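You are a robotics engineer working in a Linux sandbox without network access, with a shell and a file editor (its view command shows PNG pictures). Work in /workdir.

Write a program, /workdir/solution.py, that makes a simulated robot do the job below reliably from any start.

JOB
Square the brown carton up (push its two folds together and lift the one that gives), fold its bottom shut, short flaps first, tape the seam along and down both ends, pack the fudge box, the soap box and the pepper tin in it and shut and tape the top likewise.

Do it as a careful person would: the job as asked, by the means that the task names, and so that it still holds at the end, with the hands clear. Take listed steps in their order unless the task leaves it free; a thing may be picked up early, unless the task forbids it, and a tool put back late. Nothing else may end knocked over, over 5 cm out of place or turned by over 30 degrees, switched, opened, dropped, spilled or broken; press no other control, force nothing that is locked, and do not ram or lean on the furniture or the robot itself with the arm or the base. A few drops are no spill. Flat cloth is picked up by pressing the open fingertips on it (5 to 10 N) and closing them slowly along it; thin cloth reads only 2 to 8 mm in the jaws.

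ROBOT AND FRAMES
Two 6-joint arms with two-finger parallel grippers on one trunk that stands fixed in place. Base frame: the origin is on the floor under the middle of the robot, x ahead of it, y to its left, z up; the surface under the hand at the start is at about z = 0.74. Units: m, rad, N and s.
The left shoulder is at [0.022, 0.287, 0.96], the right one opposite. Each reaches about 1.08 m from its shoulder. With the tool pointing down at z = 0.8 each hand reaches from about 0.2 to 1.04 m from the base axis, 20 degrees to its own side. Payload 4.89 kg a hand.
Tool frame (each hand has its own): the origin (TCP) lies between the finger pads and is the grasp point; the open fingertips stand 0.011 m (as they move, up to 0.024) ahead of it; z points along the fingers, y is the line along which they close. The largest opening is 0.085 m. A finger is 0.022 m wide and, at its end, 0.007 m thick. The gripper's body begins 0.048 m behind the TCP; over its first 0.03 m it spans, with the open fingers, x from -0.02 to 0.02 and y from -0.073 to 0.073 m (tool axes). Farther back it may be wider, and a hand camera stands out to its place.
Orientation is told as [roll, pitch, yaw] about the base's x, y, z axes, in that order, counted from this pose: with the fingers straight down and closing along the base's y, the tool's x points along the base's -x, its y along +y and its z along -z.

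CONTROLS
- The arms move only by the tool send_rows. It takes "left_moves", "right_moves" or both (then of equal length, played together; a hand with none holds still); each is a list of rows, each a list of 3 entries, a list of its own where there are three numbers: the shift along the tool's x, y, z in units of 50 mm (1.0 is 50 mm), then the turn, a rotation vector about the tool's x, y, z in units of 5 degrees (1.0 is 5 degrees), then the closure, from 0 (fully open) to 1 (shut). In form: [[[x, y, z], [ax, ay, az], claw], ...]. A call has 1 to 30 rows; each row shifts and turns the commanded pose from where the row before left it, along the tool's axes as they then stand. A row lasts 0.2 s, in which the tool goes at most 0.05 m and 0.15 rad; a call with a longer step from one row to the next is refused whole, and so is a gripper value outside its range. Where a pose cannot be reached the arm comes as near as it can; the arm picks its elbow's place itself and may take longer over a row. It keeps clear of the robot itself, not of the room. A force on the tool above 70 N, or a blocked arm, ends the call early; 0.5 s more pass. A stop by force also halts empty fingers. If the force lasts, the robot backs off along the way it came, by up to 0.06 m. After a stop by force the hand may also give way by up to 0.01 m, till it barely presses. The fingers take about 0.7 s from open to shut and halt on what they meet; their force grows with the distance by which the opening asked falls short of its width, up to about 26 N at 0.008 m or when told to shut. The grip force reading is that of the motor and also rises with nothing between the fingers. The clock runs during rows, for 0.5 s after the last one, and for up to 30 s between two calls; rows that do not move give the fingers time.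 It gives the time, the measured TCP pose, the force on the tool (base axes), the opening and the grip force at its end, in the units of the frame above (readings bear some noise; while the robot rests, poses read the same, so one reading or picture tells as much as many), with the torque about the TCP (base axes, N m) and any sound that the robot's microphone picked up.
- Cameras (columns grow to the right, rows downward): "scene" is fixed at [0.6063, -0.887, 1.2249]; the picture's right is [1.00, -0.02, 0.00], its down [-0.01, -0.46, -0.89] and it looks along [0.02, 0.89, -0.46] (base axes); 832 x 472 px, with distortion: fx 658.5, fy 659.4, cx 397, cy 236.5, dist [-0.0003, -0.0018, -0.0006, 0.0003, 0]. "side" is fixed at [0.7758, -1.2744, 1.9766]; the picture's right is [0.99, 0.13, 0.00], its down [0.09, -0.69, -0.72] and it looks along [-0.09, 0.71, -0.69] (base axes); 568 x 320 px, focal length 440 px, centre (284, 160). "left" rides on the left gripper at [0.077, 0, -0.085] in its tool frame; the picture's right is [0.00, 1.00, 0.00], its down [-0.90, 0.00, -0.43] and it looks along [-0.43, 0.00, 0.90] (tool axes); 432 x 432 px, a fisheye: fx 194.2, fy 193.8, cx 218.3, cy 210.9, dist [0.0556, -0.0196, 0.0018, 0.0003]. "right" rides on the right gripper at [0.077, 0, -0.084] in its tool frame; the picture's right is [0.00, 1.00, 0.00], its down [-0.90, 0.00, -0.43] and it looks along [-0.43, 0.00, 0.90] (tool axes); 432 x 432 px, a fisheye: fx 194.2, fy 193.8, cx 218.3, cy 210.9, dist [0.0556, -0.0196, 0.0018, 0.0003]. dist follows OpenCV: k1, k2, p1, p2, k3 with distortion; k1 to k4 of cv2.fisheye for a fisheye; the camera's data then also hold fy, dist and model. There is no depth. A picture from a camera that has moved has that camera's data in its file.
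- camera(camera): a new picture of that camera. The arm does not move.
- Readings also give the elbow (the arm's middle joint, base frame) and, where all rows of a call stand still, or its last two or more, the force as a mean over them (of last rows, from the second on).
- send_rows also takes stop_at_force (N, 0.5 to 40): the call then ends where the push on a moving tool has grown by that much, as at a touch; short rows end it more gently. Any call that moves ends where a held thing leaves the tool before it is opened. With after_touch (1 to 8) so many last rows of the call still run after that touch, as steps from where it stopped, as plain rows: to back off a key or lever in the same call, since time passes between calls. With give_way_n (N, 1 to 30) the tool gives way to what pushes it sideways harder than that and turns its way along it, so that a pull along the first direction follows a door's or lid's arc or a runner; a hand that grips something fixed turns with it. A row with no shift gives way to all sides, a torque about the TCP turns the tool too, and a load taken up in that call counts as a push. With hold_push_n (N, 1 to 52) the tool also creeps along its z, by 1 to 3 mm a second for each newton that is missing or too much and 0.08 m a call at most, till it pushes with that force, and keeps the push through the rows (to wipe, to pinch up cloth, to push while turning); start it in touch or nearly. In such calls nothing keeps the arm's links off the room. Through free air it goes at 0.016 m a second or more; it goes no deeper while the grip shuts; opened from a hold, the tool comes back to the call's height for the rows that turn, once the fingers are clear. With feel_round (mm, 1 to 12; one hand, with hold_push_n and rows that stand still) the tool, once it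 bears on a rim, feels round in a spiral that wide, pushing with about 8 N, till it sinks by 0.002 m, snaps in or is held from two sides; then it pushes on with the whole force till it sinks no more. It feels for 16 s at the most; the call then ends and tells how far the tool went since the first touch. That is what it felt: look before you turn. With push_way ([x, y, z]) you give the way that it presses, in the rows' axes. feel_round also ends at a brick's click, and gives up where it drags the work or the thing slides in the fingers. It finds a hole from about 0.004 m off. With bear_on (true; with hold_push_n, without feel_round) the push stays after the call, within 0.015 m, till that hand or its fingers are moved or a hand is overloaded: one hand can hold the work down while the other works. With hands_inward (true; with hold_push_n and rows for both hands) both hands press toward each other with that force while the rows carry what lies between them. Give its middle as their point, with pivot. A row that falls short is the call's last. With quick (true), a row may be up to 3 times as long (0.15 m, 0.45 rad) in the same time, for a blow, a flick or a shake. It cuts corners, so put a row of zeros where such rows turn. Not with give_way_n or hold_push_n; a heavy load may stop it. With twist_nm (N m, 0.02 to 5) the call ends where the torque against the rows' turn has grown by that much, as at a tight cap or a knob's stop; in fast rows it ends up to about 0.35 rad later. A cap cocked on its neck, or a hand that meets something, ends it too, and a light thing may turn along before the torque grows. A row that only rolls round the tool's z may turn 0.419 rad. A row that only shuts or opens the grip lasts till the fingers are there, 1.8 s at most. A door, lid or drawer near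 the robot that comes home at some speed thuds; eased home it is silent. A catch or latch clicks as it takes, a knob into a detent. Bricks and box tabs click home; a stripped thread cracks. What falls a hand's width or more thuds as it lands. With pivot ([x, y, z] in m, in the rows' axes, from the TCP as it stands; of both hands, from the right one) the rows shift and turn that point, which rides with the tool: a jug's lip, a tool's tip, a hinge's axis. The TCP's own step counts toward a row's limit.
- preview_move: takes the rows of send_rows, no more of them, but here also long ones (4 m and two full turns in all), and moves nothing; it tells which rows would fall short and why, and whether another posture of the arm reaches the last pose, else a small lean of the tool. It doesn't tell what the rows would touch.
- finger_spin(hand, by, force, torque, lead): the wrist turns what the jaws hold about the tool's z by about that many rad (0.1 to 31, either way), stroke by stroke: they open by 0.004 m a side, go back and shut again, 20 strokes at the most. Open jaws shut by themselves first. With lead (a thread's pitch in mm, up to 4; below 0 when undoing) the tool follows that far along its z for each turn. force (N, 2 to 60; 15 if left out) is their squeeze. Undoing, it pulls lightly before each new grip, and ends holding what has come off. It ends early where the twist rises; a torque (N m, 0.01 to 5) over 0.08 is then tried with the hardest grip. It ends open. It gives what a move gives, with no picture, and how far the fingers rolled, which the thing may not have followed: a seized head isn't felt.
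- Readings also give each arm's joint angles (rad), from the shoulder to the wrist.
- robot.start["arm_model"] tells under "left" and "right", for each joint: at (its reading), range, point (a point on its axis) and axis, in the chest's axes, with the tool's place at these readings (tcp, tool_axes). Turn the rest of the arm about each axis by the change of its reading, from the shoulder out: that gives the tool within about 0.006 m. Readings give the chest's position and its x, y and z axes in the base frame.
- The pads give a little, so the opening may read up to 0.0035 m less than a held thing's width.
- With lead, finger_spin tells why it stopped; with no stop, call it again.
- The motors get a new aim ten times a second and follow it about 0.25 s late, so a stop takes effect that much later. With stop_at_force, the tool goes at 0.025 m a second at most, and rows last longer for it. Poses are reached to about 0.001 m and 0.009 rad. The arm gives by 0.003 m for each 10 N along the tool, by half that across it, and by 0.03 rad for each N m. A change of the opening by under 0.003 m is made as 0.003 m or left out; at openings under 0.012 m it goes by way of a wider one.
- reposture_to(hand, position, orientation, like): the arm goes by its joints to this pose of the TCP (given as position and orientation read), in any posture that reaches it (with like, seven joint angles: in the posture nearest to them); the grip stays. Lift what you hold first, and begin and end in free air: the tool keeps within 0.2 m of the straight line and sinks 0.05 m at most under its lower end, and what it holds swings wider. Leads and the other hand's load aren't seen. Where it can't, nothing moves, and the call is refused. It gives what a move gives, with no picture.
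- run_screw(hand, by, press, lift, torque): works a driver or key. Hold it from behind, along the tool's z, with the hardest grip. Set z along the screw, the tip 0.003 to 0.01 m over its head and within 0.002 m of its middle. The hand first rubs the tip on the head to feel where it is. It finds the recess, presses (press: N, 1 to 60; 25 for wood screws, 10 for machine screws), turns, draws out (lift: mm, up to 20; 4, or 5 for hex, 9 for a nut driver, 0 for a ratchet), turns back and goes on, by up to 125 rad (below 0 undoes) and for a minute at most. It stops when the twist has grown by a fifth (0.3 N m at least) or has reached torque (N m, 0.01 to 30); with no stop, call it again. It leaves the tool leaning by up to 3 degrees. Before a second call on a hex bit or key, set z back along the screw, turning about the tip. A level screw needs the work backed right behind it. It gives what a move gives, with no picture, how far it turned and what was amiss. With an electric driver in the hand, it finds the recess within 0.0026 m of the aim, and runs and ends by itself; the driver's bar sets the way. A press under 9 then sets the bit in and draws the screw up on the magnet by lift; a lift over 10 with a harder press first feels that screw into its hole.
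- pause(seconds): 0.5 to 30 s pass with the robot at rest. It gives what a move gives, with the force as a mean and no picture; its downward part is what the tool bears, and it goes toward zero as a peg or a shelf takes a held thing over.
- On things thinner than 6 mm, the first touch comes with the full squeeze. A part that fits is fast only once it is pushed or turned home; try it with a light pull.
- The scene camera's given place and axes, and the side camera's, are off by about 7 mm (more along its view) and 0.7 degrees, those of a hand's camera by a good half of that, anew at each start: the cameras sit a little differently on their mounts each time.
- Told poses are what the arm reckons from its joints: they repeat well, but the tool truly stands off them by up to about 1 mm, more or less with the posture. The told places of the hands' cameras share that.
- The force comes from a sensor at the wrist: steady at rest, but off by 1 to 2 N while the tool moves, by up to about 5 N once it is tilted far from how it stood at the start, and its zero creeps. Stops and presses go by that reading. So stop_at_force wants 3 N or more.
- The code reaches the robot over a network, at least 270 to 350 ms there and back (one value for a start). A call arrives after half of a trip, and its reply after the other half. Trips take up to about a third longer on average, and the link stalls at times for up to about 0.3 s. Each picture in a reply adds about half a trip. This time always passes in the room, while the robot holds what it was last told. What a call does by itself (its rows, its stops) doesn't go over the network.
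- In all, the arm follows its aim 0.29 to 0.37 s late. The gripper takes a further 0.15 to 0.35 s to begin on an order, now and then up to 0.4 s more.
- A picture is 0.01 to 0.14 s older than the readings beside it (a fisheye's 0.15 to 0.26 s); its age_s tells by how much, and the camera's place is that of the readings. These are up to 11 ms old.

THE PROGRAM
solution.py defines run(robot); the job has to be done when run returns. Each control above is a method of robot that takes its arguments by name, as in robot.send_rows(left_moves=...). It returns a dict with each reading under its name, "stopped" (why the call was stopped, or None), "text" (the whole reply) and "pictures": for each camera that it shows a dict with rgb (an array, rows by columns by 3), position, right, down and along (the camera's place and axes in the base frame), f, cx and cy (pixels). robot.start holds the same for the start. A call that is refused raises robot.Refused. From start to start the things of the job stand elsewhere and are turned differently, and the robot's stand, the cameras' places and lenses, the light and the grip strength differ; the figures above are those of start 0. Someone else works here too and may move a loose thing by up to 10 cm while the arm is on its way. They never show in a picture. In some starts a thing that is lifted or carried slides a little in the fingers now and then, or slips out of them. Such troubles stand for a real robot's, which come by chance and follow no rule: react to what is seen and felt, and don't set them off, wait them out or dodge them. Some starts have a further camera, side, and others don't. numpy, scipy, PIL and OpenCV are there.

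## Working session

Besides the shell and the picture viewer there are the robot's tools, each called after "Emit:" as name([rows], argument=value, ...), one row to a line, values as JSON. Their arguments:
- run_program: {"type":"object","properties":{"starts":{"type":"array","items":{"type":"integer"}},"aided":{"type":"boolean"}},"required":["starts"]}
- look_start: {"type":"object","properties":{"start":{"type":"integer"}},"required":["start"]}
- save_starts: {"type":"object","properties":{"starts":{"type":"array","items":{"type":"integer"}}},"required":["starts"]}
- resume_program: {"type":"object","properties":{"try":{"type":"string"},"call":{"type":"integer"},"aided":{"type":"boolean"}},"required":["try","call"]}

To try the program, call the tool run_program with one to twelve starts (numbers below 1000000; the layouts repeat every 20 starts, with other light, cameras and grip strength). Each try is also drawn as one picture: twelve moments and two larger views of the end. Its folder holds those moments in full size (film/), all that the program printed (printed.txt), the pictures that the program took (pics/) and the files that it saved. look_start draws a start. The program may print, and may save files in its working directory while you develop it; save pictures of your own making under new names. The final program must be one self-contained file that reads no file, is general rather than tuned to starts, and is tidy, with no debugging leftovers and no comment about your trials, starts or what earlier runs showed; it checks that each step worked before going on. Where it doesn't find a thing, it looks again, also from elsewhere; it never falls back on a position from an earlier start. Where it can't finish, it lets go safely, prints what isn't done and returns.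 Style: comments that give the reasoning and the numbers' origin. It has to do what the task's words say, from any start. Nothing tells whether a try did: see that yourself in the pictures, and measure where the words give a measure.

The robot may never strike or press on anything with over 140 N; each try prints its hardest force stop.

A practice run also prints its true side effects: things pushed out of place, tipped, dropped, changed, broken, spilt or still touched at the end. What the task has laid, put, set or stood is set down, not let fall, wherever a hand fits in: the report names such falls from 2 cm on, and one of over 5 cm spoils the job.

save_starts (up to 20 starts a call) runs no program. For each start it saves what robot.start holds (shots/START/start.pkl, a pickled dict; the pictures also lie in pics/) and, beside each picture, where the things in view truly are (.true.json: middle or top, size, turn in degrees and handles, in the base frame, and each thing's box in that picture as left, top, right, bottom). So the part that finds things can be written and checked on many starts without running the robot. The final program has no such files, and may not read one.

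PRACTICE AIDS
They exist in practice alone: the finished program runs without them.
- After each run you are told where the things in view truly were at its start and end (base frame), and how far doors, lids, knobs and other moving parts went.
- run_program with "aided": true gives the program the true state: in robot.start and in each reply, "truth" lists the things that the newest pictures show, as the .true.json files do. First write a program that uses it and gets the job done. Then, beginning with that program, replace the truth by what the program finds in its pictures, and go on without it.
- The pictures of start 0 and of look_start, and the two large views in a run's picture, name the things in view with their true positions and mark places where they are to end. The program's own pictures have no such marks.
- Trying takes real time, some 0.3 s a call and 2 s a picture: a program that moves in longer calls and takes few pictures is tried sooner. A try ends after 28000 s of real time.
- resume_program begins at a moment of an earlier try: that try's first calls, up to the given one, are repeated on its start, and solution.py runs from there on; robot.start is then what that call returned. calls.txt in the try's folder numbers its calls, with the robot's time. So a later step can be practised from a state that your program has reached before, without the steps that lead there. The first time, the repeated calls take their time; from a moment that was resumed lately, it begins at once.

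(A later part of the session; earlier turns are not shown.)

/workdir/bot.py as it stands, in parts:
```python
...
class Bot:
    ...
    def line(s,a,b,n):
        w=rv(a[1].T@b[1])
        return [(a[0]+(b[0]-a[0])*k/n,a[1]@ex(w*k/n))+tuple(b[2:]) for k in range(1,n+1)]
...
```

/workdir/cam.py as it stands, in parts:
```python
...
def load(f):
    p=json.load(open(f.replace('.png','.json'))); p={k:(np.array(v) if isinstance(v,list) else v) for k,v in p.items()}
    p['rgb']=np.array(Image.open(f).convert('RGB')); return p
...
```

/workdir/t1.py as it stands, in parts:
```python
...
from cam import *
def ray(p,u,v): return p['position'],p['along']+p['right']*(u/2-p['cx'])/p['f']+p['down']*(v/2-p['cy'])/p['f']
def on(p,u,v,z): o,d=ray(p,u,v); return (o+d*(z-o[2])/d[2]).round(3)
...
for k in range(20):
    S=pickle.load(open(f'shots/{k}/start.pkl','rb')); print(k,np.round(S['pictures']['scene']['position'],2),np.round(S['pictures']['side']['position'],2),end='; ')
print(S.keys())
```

View /workdir/v/a.png

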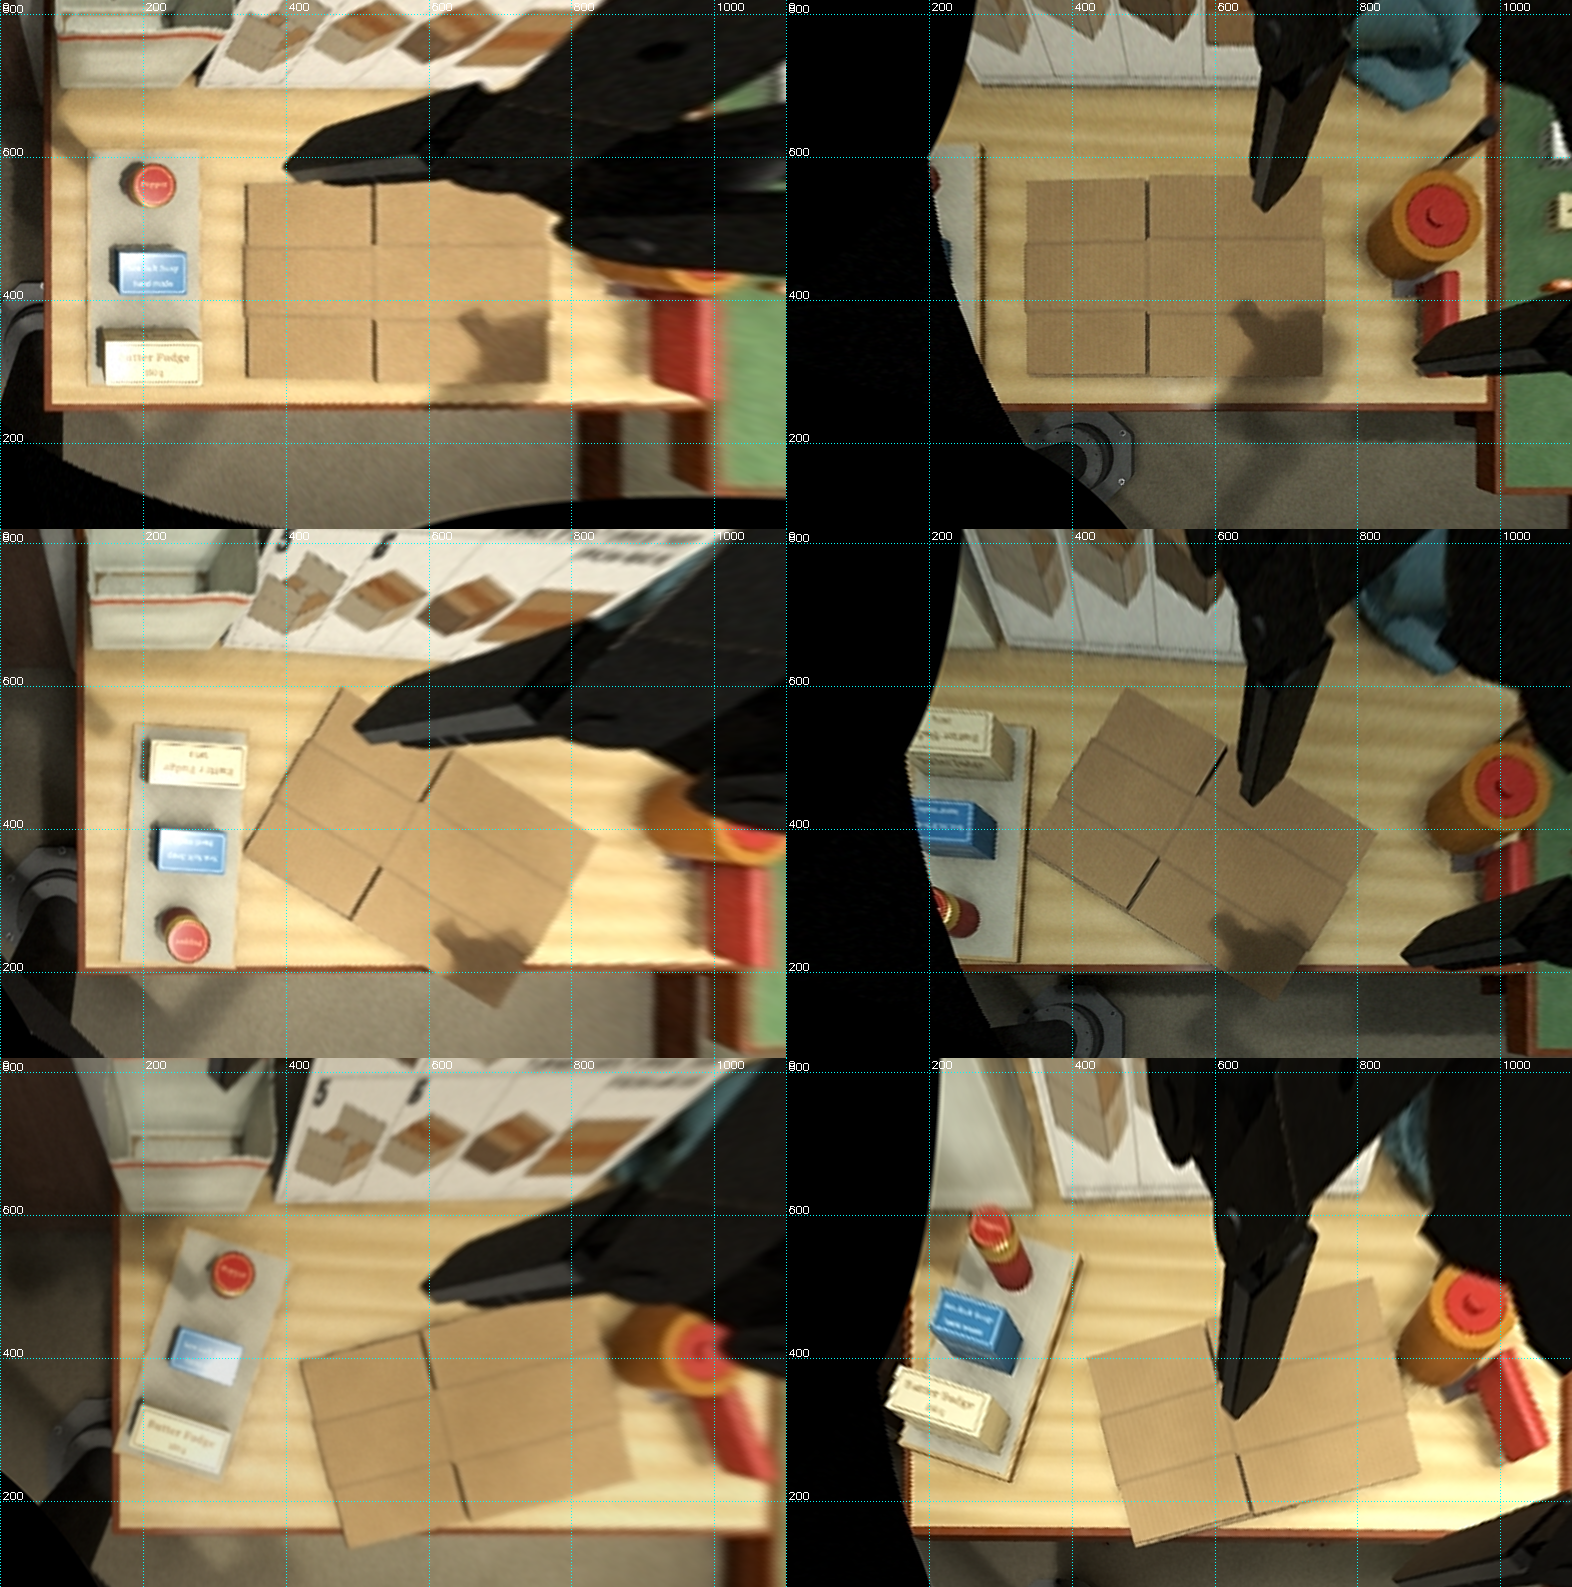

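```bash
mkdir -p /workdir/src && cd /workdir && cat > src/a_geometry.py <<'E'
import itertools

import cv2
import numpy as np
from scipy.optimize import least_squares
from scipy.spatial.transform import Rotation

# ------------------------------------------------------------------ geometry
# Metres, radians and newtons, except where a name or comment says degrees.
# A place on the table is (x, y, yaw). A tool pose is (position, rotation matrix).

EX, EY, Z = np.eye(3)
HANDS = ('left', 'right')
SIDE = {'left': -1, 'right': 1}     # the end of the carton's x axis at which a hand works
TABLE = 0.74
rad, deg = np.radians, np.degrees


class Trouble(Exception):
    """A step has not worked and cannot be made good."""


def norm(v):
    return np.linalg.norm(v, axis=-1)


def unit(v):
    v = np.asarray(v, float)
    return v / norm(v)[..., None]


def wrap(angle, period=2 * np.pi):
    return (angle + period / 2) % period - period / 2


def turn(vector):
    return Rotation.from_rotvec(vector).as_matrix()


def rotvec(matrix):
    return Rotation.from_matrix(matrix).as_rotvec()


def tool(z, x):
    """The rotation whose z axis is z and whose x axis is as near to x as can be."""
    z = unit(z)
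    x = unit(x - z * (z @ x))
    return np.c_[x, np.cross(z, x), z]


def lean(towards, degrees):
    """The upward direction, leant towards a level direction."""
    return np.cos(rad(degrees)) * Z + np.sin(rad(degrees)) * towards


def axes(place):
    c, s = np.cos(place[2]), np.sin(place[2])
    return np.array([c, s, 0.0]), np.array([-s, c, 0.0])


def spot(place, x=0.0, y=0.0, height=0.0):
    """The point at (x, y) in a place's own axes and at a height over the table."""
    ax, ay = axes(place)
    return np.array([place[0], place[1], TABLE + height]) + x * ax + y * ay


def moved(place, x=0.0, y=0.0, yaw=0.0):
    return np.r_[spot(place, x, y)[:2], place[2] + yaw]


def to_base(places, points):
    """Points in a place's axes (z from the table up), in the base frame; broadcasts."""
    places = np.asarray(places)
    c, s = np.cos(places[..., 2]), np.sin(places[..., 2])
    x, y, z = np.moveaxis(points, -1, 0)
    x, y = places[..., 0] + c * x - s * y, places[..., 1] + s * x + c * y
    return np.stack(np.broadcast_arrays(x, y, z + TABLE), -1)


def to_own(place, points):
    return (points - spot(place)) @ np.array([*axes(place), Z]).T


def grid(*ranges):
    return np.array(list(itertools.product(*ranges)), float)


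def span(reach, step):
    n = int(round(reach / step))
    return np.arange(-n, n + 1) * step
E
cat > src/c_vision.py <<'E'


# -------------------------------------------------------------------- vision
# Things are found by laying a wire model over the hand cameras' pictures: first a
# search over all places that the thing may have, then a fit to the edges.

class View:
    """A hand camera's picture, made ready for measuring."""

    def __init__(self, picture):
        self.picture = picture
        self.eye = np.array(picture['position'], float)
        self.axes = np.array([picture[k] for k in ('right', 'down', 'along')], float)
        rgb = np.asarray(picture['rgb'], np.float32)
        # Logarithms make a contrast the same in light and shade and under any colour cast.
        self.sharp, self.soft = (np.log(cv2.GaussianBlur(rgb, (0, 0), s) + 8) for s in (0.7, 1.5))
        rows, columns = np.indices(rgb.shape[:2])
        # The black gripper fills the picture from the fingertips down; the lens ends at 1.1 rad.
        bright = np.exp(self.sharp.max(-1))
        black = (bright < 0.3 * np.percentile(bright, 95)) & (rows > picture['cy'] + 15)
        black = cv2.morphologyEx(black.astype(np.uint8), cv2.MORPH_OPEN, np.ones((7, 7)))
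        clear = cv2.dilate(black, np.ones((9, 9))) == 0
        clear &= np.hypot(columns - picture['cx'], rows - picture['cy']) < 1.12 * picture['f']
        self.clear = cv2.erode(clear.astype(np.float32), np.ones((5, 5)), borderValue=0)

    def pixels(self, points):
        p = self.picture
        x, y, z = np.moveaxis((points - self.eye) @ self.axes.T, -1, 0)
        r = np.hypot(x, y) + 1e-9
        angle = np.arctan2(r, z)
        scale = angle * np.polyval([*p['dist'][3::-1], 1], np.minimum(angle * angle, 2)) / r
        return np.stack([p['cx'] + p['f'] * scale * x, p['cy'] + p['fy'] * scale * y], -1)


def sample(image, pixels):
    flat = np.asarray(pixels, np.float32).reshape(1, -1, 2)
    # cv2.remap takes under 32768 points in a row.
    parts = [cv2.remap(image, flat[:, i:i + 32000], None, cv2.INTER_LINEAR)[0]
             for i in range(0, flat.shape[1], 32000)]
    return np.concatenate(parts).reshape(pixels.shape[:-1] + image.shape[2:])


def ring(corners):
    return list(zip(corners, np.roll(corners, -1, 0)))


def rectangle(length, width, height, x=0.0, y=0.0):
    return np.array([[x + a * length / 2, y + b * width / 2, height]
                     for a, b in ((-1, -1), (1, -1), (1, 1), (-1, 1))])


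def circle(radius, height, x=0.0, y=0.0):
    a = np.arange(16) * np.pi / 8
    return np.c_[x + radius * np.cos(a), y + radius * np.sin(a), np.full(16, height)]


class Shape:
    """Edges and dark lines cut into short pieces, and the faces that may hide them."""

    def __init__(self, edges, lines=(), faces=(), piece=0.025):
        middles, halves, dark = [], [], []
        for is_line, group in enumerate((edges, lines)):
            for a, b in group:
                a, b = np.array(a, float), np.array(b, float)
                n = max(1, round(norm(b - a) / piece))
                middles += [a + (b - a) * (k + 0.5) / n for k in range(n)]
                halves += [(b - a) / (2 * n)] * n
                dark += [is_line] * n
        self.middles, self.halves, self.dark = np.array(middles), np.array(halves), np.array(dark, bool)
        self.faces = [np.array(f, float) for f in faces]

    def seen_from(self, eye):
        """Which pieces an eye (in the shape's axes) sees; a face does not hide its own rim."""
        rays = self.middles - eye
        seen = norm(np.cross(unit(rays), unit(self.halves))) > 0.25
        for a, b, _, d in self.faces:
            normal = np.cross(b - a, d - a)
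            t = ((a - eye) @ normal) / (rays @ normal + 1e-12)
            hit = eye + t[:, None] * rays - a
            within = [np.abs(hit @ e / (e @ e) - 0.5) < 0.5 for e in (b - a, d - a)]
            seen &= ~(within[0] & within[1] & (t > 0) & ((1 - t) * norm(rays) > 0.006))
        return seen

    def lay(self, view, places, seen):
        """Middle, half length and normal of the pieces in a picture, for one or many places."""
        places = np.asarray(places)[..., None, :]
        a, b = (view.pixels(to_base(places, (self.middles + s * self.halves)[seen])) for s in (-0.7, 0.7))
        along = (b - a) / 2
        return (a + b) / 2, along, along[..., ::-1] * [1, -1] / (norm(along)[..., None] + 1e-6)


def strength(left, middle, right, dark):
    """From 0 to 1: how well three colours across a piece make an edge, or a dark line."""
    step = norm(left - right) / np.sqrt(3)
    dip = np.maximum(np.minimum(left.mean(-1), right.mean(-1)) - middle.mean(-1), 0)
    contrast = np.where(dark, 2 * dip, step) ** 2
    return contrast / (contrast + 0.1 ** 2)        # grain and noise stay under a tenth


def rough_scores(shape, views, places):
    """How well the shape lies on edges at each place, with about 3 pixels of play."""
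    total, count = np.zeros(len(places)), np.zeros(len(places))
    for view in views:
        seen = shape.seen_from(to_own(np.mean(places, 0), view.eye))
        for i in range(0, len(places), 4000):
            middle, along, normal = shape.lay(view, places[i:i + 4000], seen)
            colours = [sum(sample(view.soft, middle + s * along + k * normal) for s in (-1, 1)) / 2
                       for k in (-3, 0, 3)]
            clear = sample(view.clear, middle)
            total[i:i + 4000] += (clear * strength(*colours, shape.dark[seen])).sum(1)
            count[i:i + 4000] += clear.sum(1)
    # Twenty pieces of a poor score are added, so that a place half out of sight cannot win.
    return (total + 20 * 0.2) / (count + 20)


def edge_marks(shape, view, place, play):
    """For each piece in sight: the best edge within play pixels across it, and its strength."""
    seen = shape.seen_from(to_own(place, view.eye))
    seen[seen] = sample(view.clear, shape.lay(view, place, seen)[0]) > 0.5 if seen.any() else []
    if not seen.any():
        return seen, np.zeros((0, 2)), np.zeros((0, 2)), np.zeros(0)
    middle, along, normal = shape.lay(view, place, seen)
    offsets = span(play + 2, 0.25)
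    points = middle[:, None] + offsets[:, None] * normal[:, None]
    colour = np.mean([sample(view.sharp, points + s * along[:, None]) for s in (-1, -0.5, 0, 0.5, 1)], 0)
    dark = shape.dark[seen][:, None, None]
    before, after = np.where(dark, colour[:, :-16], colour[:, 3:-13]), np.where(dark, colour[:, 16:], colour[:, 13:-3])
    score = strength(before, colour[:, 8:-8], after, dark[..., 0])
    offsets = offsets[8:-8]
    best = np.argmax(np.sqrt(score / (1 - score)) * np.exp(-0.5 * (offsets / play) ** 2), 1)
    peak = (best > 0) & (best < len(offsets) - 1)
    return seen, middle + offsets[best][:, None] * normal, normal, score[np.arange(len(best)), best] * peak


def fit(shape, views, place):
    """Pulls the shape onto the nearest edges. Gives the place, its score and the pieces in sight."""
    place = np.array(place, float)
    for play in (5, 3, 2):
        marks = [(view, *edge_marks(shape, view, place, play)) for view in views]

        def misses(p):
            off = [((shape.lay(view, p, seen)[0] - mark) * normal).sum(1) for view, seen, mark, normal, _ in marks]
            return np.concatenate(off)

        weight, start = np.concatenate([m[4] for m in marks]), place
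        # The weak pull towards the start holds what the edges leave free, as a tin's yaw.
        place = least_squares(lambda p: np.r_[misses(p) * weight, (p - start) * [30, 30, 5]], place,
                              loss='cauchy', f_scale=play / 4, x_scale=[0.001, 0.001, 0.01], max_nfev=8).x
    hits = weight * np.exp(-0.5 * misses(place) ** 2)
    return place, (hits.sum() + 5 * 0.2) / (len(hits) + 5), len(hits)


def search(shape, views, places, bonus=0.0, tries=6):
    """The best fit, started from the few best places that lie apart."""
    scores = rough_scores(shape, views, places) + bonus
    extra = np.broadcast_to(bonus, scores.shape)
    found = []
    for _ in range(min(tries, len(places))):
        i = np.argmax(scores)
        place, score, count = fit(shape, views, places[i])
        found.append((score + extra[i], place, score, count))
        scores[(norm(places[:, :2] - places[i, :2]) < 0.015) & (np.abs(places[:, 2] - places[i, 2]) < 0.1)] = -9
    return max(found, key=lambda f: f[0])[1:]


def around(place, reach, swing, step=0.007, turn_step=0.05):
    return place + grid(span(reach, step), span(reach, step), span(swing, turn_step))
E
cat > vt.py <<'E'
# offline helpers for vision tests
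import pickle,json,glob,time,sys,numpy as np,cv2
from PIL import Image
G={}
for f in sorted(glob.glob('/workdir/src/[a-d]_*.py')): exec(compile(open(f).read(),f,'exec'),globals())
np.set_printoptions(precision=3,suppress=True,linewidth=200)
def start(k):
    S=pickle.load(open(f'/workdir/shots/{k}/start.pkl','rb')); T={}
    for f in glob.glob(f'/workdir/shots/{k}/pics/*.true.json'):
        for t in json.load(open(f))['things']: T[t['name']]=t
    return S,T,[View(S['pictures'][h]) for h in HANDS]
def pic(f):
    p=json.load(open(f.replace('.png','.json'))); p['rgb']=np.array(Image.open(f).convert('RGB')); return View(p)
def tp(t): return np.r_[t['centre'][:2],rad(t['yaw'])]
def err(p,t,period=2*np.pi): return np.r_[(p-t)[:2]*1e3,deg(wrap(p[2]-t[2],period))].round(1)
def draw(view,items,s=2,mask=False):
    im=np.array(view.picture['rgb'])
    if mask: im[view.clear<.5]=im[view.clear<.5]//2+np.array([0,0,70],np.uint8)
    im=cv2.resize(im,None,fx=s,fy=s,interpolation=cv2.INTER_CUBIC)
    for shape,place in items:
        seen=shape.seen_from(to_own(place,view.eye)); m,a,n=shape.lay(view,place,seen)
        for p,d in zip(m,a): cv2.line(im,tuple(np.int32(((p-d*.6+.5)*s-.5)*16)),tuple(np.int32(((p+d*.6+.5)*s-.5)*16)),(0,255,0),1,cv2.LINE_AA,4)
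    return im
def sheet(ims,cols,f='/workdir/v/a.png'):
    ims=list(ims); ims+=[ims[0]*0]*(-len(ims)%cols)
    Image.fromarray(np.vstack([np.hstack(ims[i:i+cols]) for i in range(0,len(ims),cols)])).save(f)
E
cat > t4.py <<'E'
from vt import *
FLAT=Shape(ring(rectangle(.412,.272,.008)),[([-.035,s*.055,.011],[-.035,s*.136,.011]) for s in (-1,1)])
TAB=Shape([([0,0,0],[.92,0,0]),([0,0,0],[0,.42,0])],piece=.04)
out=[];ims=[]
for k in range(20):
    S,T,V=start(k); t0=time.time()
    P=grid(np.arange(.4,.85,.009),np.arange(-.35,.1,.009),rad(np.arange(-100,11,3)))
    p,s,n=search(FLAT,V,P); t1=time.time()
    P=grid(np.arange(.1,.45,.01),np.arange(-.15,.45,.01),rad(np.arange(-100,11,1.5)))
    q,s2,n2=search(TAB,V,P)
    e=err(p,moved(tp(T['brown carton']),.085)) if 'brown carton' in T else ''
    print(k,e,round(s,2),n,'%.1fs'%(t1-t0),'| table',q[:2],deg(q[2]).round(1),round(s2,2),n2,'%.1fs'%(time.time()-t1),flush=True)
    if k<6: ims+=[draw(v,[(FLAT,p),(TAB,q)],1,True) for v in V]
sheet(ims,4)
E
python t4.py
```

```text
0 [-5.7 -2.9 -0.1] 0.53 99 4.2s | table [0.184 0.024] -44.9 0.83 49 3.9s
1 [ 3.3 -8.6  0.7] 0.56 117 3.9s | table [ 0.234 -0.012] -44.8 0.79 46 3.7s
2 [-10.   -6.8   0.1] 0.58 102 3.9s | table [0.227 0.132] -44.9 0.84 47 4.0s
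3 [-2.8 -7.4  0.5] 0.44 110 3.9s | table [0.263 0.111] -47.7 0.6 56 3.9s
4 [-4.4 -2.9  0.8] 0.49 96 4.2s | table [0.238 0.065] -45.2 0.82 54 3.7s
5 [-5.6 -1.2 -0.9] 0.51 118 3.9s | table [0.256 0.029] -45.3 0.76 50 3.6s
6 [ 0.7 -4.4  0.3] 0.53 78 3.8s | table [0.319 0.279] -90.0 0.69 28 3.5s
7 [-3.  -7.1 -0. ] 0.57 113 3.4s | table [0.232 0.064] -45.2 0.84 55 3.5s
8 [-1.1 -2.5 -0.4] 0.45 95 3.6s | table [0.199 0.103] -45.2 0.78 33 3.8s
9 [-2.7 -3.9  0.3] 0.62 110 3.9s | table [0.199 0.097] -45.3 0.71 44 3.6s
10 [-0.4 -1.9  0.6] 0.6 120 4.1s | table [0.19  0.176] -45.3 0.81 34 3.6s
11 [-1.7 -4.  -0.9] 0.48 108 3.5s | table [0.195 0.109] -45.6 0.78 50 3.5s
12 [ 2.6 -3.8  0.6] 0.6 88 3.6s | table [0.238 0.134] -45.2 0.67 22 3.5s
13 [-6.3 -4.   0.1] 0.63 99 3.8s | table [0.231 0.13 ] -44.9 0.88 48 3.5s
14 [-2.8 -2.4 -0.1] 0.55 117 3.8s | table [0.231 0.067] -45.1 0.74 49 3.6s
15 [-256.3  124.2   -9.2] 0.45 109 3.9s | table [0.264 0.037] -45.1 0.7 59 3.5s
16 [-3.2  0.1  1. ] 0.63 110 3.7s | table [0.231 0.064] -44.9 0.74 47 3.6s
17 [-0.8 -3.4 -0.2] 0.55 115 3.7s | table [0.236 0.062] -45.2 0.88 48 3.6s
18 [-2.4 -8.8 -0. ] 0.56 115 3.7s | table [0.192 0.171] -45.3 0.86 53 3.5s
19  0.55 108 3.8s | table [ 0.233 -0.002] -45.2 0.8 49 3.5s
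```

```bash
cd /workdir && cat > t4.py <<'E'
from vt import *
FLAT=Shape(ring(rectangle(.412,.272,.008)),[([-.035,s*.055,.011],[-.035,s*.136,.011]) for s in (-1,1)])
ims=[]
for k in (2,15,3):
    S,T,V=start(k)
    p=moved(tp(T['brown carton']),.085)
    for v in V:
        X,Y=np.meshgrid(np.arange(-.25,.25,.0006),np.arange(.16,-.16,-.0006))
        P=to_base(p,np.stack([X,Y,X*0+.008],-1)); im=sample(np.array(v.picture['rgb']),v.pixels(P)); im=im.copy()
        m=sample(v.clear,v.pixels(P))<.5; im[m]=im[m]//2+np.array([0,0,70],np.uint8)
        for x in (-.206,-.035,.206): im[::4,int((x+.25)/.0006)]=(0,255,255)
        for y in (-.136,-.0505,.0505,.136): im[int((.16-y)/.0006),::4]=(0,255,255)
        ims.append(im)
sheet(ims,2)
E
python t4.py
```

```text
(no output)
```

View /workdir/v/a.png

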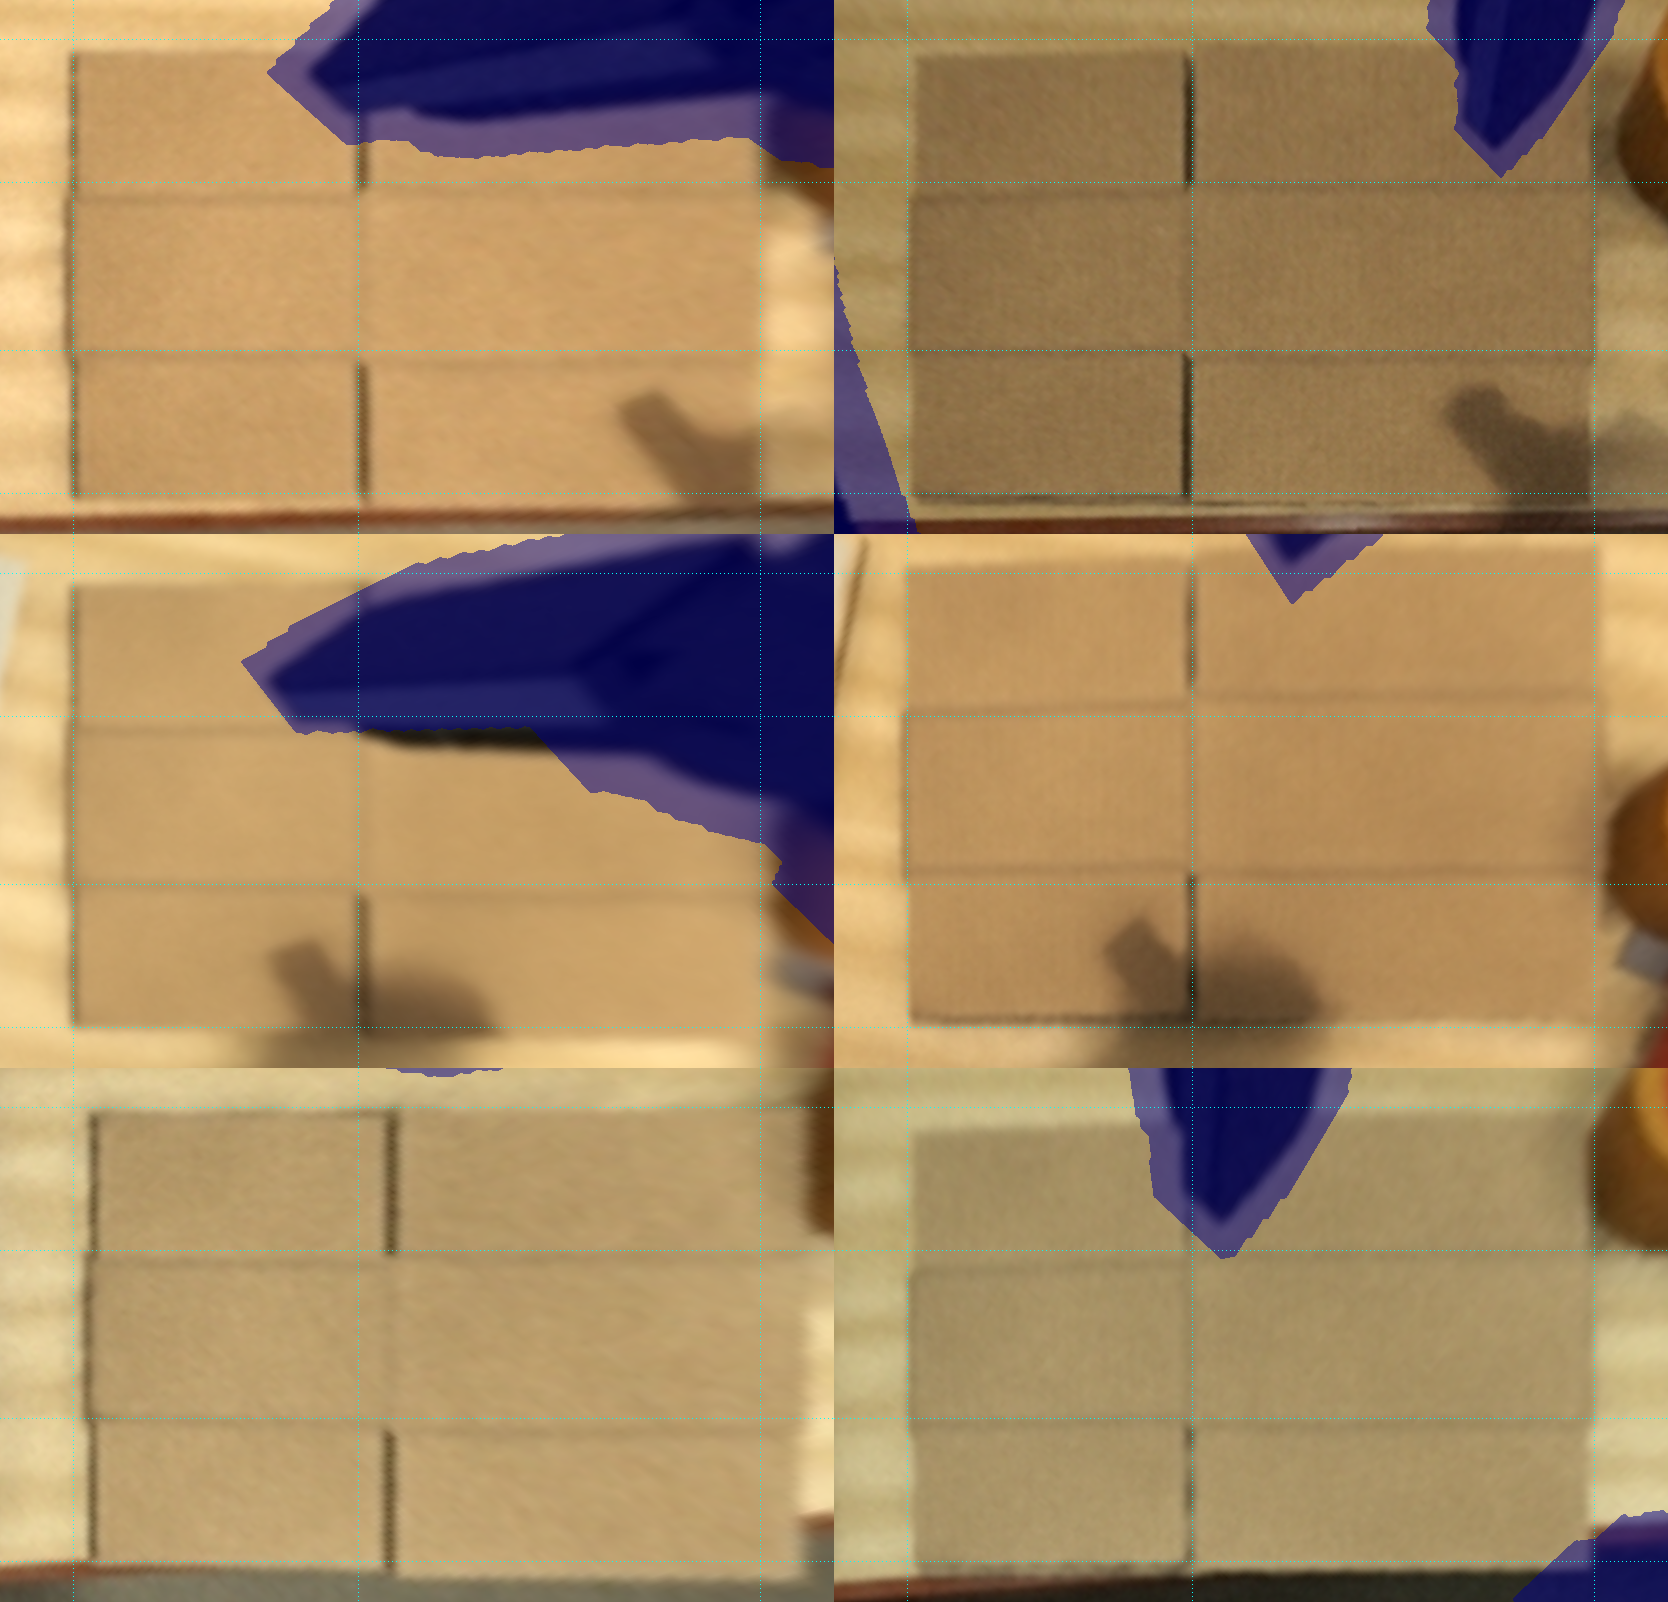

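```bash
cd /workdir && cat > src/b_motion.py <<'E'


# ---------------------------------------------------------------- kinematics
# The lengths and joint ranges are those of robot.start['arm_model'], in closed form.

UPPER_ARM, FOREARM, WRIST_ASIDE, WRIST_AHEAD, HAND = 0.425, 0.392, 0.134, 0.1, 0.2421
SHOULDER = {'left': np.array([0.06, 0.42, 0.96]), 'right': np.array([0.06, -0.42, 0.96])}
JOINT_MIN = np.array([-2.967, -1.658, 0.035, -1.152, -2.967, -3.054])
JOINT_MAX = np.array([2.967, 1.955, 2.862, 4.765, 2.967, 3.054])
CAMERA = np.array([0.077, 0, -0.085])       # in the tool frame


def links(hand, q):
    """The tool's pose, the four joints from the elbow out, and the axes of the arm's plane."""
    s = SIDE[hand]
    out, aside = axes((0, 0, s * q[0]))
    aside = s * aside

    def tilted(angle):
        return np.sin(angle) * out + np.cos(angle) * Z

    elbow = SHOULDER[hand] + UPPER_ARM * tilted(q[1])
    wrist1 = elbow + FOREARM * tilted(q[1] + q[2])
    pitch = q[1] + q[2] - q[3]
    ahead = tilted(pitch + np.pi / 2)
    wrist2 = wrist1 + WRIST_ASIDE * aside
    wrist3 = wrist2 + WRIST_AHEAD * ahead
    z = np.sin(q[4]) * tilted(pitch + np.pi) + np.cos(q[4]) * aside
    x = -ahead * np.cos(q[5]) - s * np.cross(z, ahead) * np.sin(q[5])
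    return (wrist3 + HAND * z, np.c_[x, np.cross(z, x), z]), (elbow, wrist1, wrist2, wrist3), aside


def joints(hand, pose):
    """The joint angles for a pose in the arm's usual posture, or None if it is out of reach."""
    s, (x, _, z) = SIDE[hand], pose[1].T
    v = pose[0] - HAND * z - SHOULDER[hand]
    if norm(v[:2]) < WRIST_ASIDE + 0.05:
        return None
    heading = np.arctan2(v[1], v[0]) - s * np.arcsin(WRIST_ASIDE / norm(v[:2]))
    out, aside = axes((0, 0, heading))
    pitch = np.arctan2(-z @ out, -z[2])
    ahead = np.cos(pitch) * out - np.sin(pitch) * Z
    v = v - WRIST_AHEAD * ahead
    cosine = ((v @ out) ** 2 + v[2] ** 2 - UPPER_ARM ** 2 - FOREARM ** 2) / (2 * UPPER_ARM * FOREARM)
    if abs(cosine) > 1:
        return None
    q2 = np.arccos(cosine)
    q1 = np.arctan2(v @ out, v[2]) - np.arctan2(FOREARM * np.sin(q2), UPPER_ARM + FOREARM * cosine)
    q = np.array([s * heading, q1, q2, q1 + q2 - pitch, np.arccos(s * z @ aside),
                  np.arctan2(-s * np.cross(z, ahead) @ x, -ahead @ x)])
    return q if np.all((q > JOINT_MIN) & (q < JOINT_MAX)) else None


def balls(hand, q):
    """The arm, the gripper's body and its camera as rows of x, y, z and radius."""
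    (p, r), (elbow, wrist1, wrist2, wrist3), aside = links(hand, q)
    rods = [(SHOULDER[hand] + 0.138 * aside, elbow + 0.138 * aside, 0.06, 6), (elbow + 0.07 * aside, elbow, 0.06, 2),
            (elbow, wrist1, 0.045, 9), (wrist1 - 0.02 * aside, wrist2, 0.047, 4), (wrist2, wrist3, 0.047, 3),
            (wrist3 - 0.02 * r[:, 2], p - 0.11 * r[:, 2], 0.045, 5), (p + r @ CAMERA, p + r @ CAMERA, 0.025, 1),
            (p + r @ [0, -0.045, -0.06], p + r @ [0, 0.045, -0.06], 0.025, 3)]
    return np.vstack([np.c_[np.linspace(a, b, n), np.full(n, radius)] for a, b, radius, n in rods])


def gap(a, b):
    return (norm(a[:, None, :3] - b[None, :, :3]) - a[:, None, 3] - b[None, :, 3]).min()


def gap_to_block(body, place, low, high):
    """From some balls to a block that is given in a place's axes, heights from the table up."""
    p = to_own(place, body[:, :3])
    return (norm(np.maximum(np.maximum(low - p, p - high), 0)) - body[:, 3]).min()


def between(a, b, share):
    return a[0] + (b[0] - a[0]) * share, a[1] @ turn(rotvec(a[1].T @ b[1]) * share)


def shifted(pose, by):
    return (pose[0] + by,) + tuple(pose[1:])


def apart(a, b, step, swing):
    """How many rows it takes from one pose to another."""
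    return max(norm(b[0] - a[0]) / step, norm(rotvec(a[1].T @ b[1])) / swing)


# -------------------------------------------------------------------- motion
# A waypoint is (position, rotation) or (position, rotation, closure).

class Arms:
    def __init__(self, robot):
        self.robot, self.reply = robot, robot.start
        self.aim = {hand: self.pose(hand) for hand in HANDS}
        self.closure = {hand: 0.0 for hand in HANDS}
        self.heard = ''

    def pose(self, hand):
        angles = self.reply[hand + '_orientation']
        return (np.array(self.reply[hand + '_position'], float),
                Rotation.from_euler('xyz', angles).as_matrix() @ np.diag([-1.0, 1, -1]))

    def force(self, hand):
        return np.array(self.reply[hand + '_ft_force'], float)

    def opening(self, hand):
        return self.reply[hand + '_opening']

    def rest(self, seconds=0.5):
        self.reply = self.robot.pause(seconds=seconds)

    def play(self, paths, touch=None):
        """Sends waypoints, one row each. With touch (N), tells whether something was touched."""
        count = max(map(len, paths.values()))
        for first in range(0, count, 30):
            call = {'stop_at_force': touch} if touch else {}
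            for hand, path in paths.items():
                rows = call[hand + '_moves'] = []
                for k in range(first, min(first + 30, count)):
                    point, (p, r) = path[min(k, len(path) - 1)], self.aim[hand]
                    if len(point) > 2:
                        self.closure[hand] = float(point[2])
                    rows.append([(r.T @ (point[0] - p) / 0.05).tolist(),
                                 (deg(rotvec(r.T @ point[1])) / 5).tolist(), self.closure[hand]])
                    self.aim[hand] = tuple(point[:2])
            self.reply = self.robot.send_rows(**call)
            text, stopped = self.reply['text'], self.reply['stopped']
            self.heard += ' '.join(line for line in text.split('\n') if 'heard' in line)
            if stopped or 'out of reach' in text:
                for hand in HANDS if 'limit' in str(stopped) else paths:
                    self.aim[hand] = self.pose(hand)
                if touch and stopped and 'limit' not in stopped:
                    return True
                raise Trouble(f'a move ended early ({stopped or "out of reach"})')
        return False

    def go(self, step=0.04, swing=0.13, touch=None, **routes):
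        """Straight lines through waypoints, both hands in time with each other."""
        routes = {hand: route if isinstance(route, list) else [route] for hand, route in routes.items()}
        here, paths = dict(self.aim), {hand: [] for hand in routes}
        for k in range(max(map(len, routes.values()))):
            there = {hand: route[min(k, len(route) - 1)] for hand, route in routes.items()}
            n = int(max(apart(here[hand], there[hand], step, swing) for hand in routes)) + 1
            for hand in routes:
                paths[hand] += [between(here[hand], there[hand], (i + 1) / n) + tuple(there[hand][2:])
                                for i in range(n)]
            here = there
        return self.play(paths, touch)

    def shift(self, hand, by, **options):
        return self.go(**{hand: shifted(self.aim[hand], by)}, **options)

    def grip(self, hand, closure):
        self.play({hand: [self.aim[hand] + (closure,)]})

    def travel(self, step=0.04, swing=0.13, **goals):
        """Goes joint by joint, so that the last joint turns the way round that its range allows."""
        ends = {hand: (joints(hand, self.aim[hand]), joints(hand, goal)) for hand, goal in goals.items()}
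        if any(q is None for pair in ends.values() for q in pair):
            raise Trouble('a place is out of reach')
        n, over = 2, 2.0
        while over > 1:
            paths = {hand: [links(hand, q)[0] + tuple(goals[hand][2:]) for q in np.linspace(*pair, n + 1)]
                     for hand, pair in ends.items()}
            over = max(apart(a, b, step, swing) for path in paths.values() for a, b in zip(path, path[1:]))
            n = max(n + 1, int(n * over))
        self.play({hand: path[1:] for hand, path in paths.items()})
E
sed -i "s/(rows > picture\['cy'\] + 15)/(rows > picture['cy'] - 10)/" src/c_vision.py
cat > /tmp/tail.py <<'E'

TAB=Shape([([0,0,0],[.92,0,0]),([0,0,0],[0,.42,0])],piece=.04)
def run(robot):
    arms=Arms(robot)
    V=[View(robot.start['pictures'][h]) for h in HANDS]
    P=grid(np.arange(.1,.45,.01),np.arange(-.15,.45,.01),rad(np.arange(-100,11,1.5)))
    table,s,n=search(TAB,V,P); print(table,s,n)
    for yaw in (0,-1.1,1.1):
        goals={}
        for h,x in (('left',.24),('right',.70)):
            eye=spot(table,x,.18,.37); d=eye-SHOULDER[h]; a=np.arctan2(d[1],d[0])+np.pi+yaw
            R=tool(-Z,axes((0,0,a))[0]); goals[h]=(eye-R@CAMERA,R)
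        arms.travel(**goals); arms.rest()
        for h in HANDS: robot.camera(camera=h)
E
cat src/[a-c]_*.py /tmp/tail.py > solution.py; python -c "import solution,cv2; print(cv2.__version__)"
```

```text
4.12.0
```

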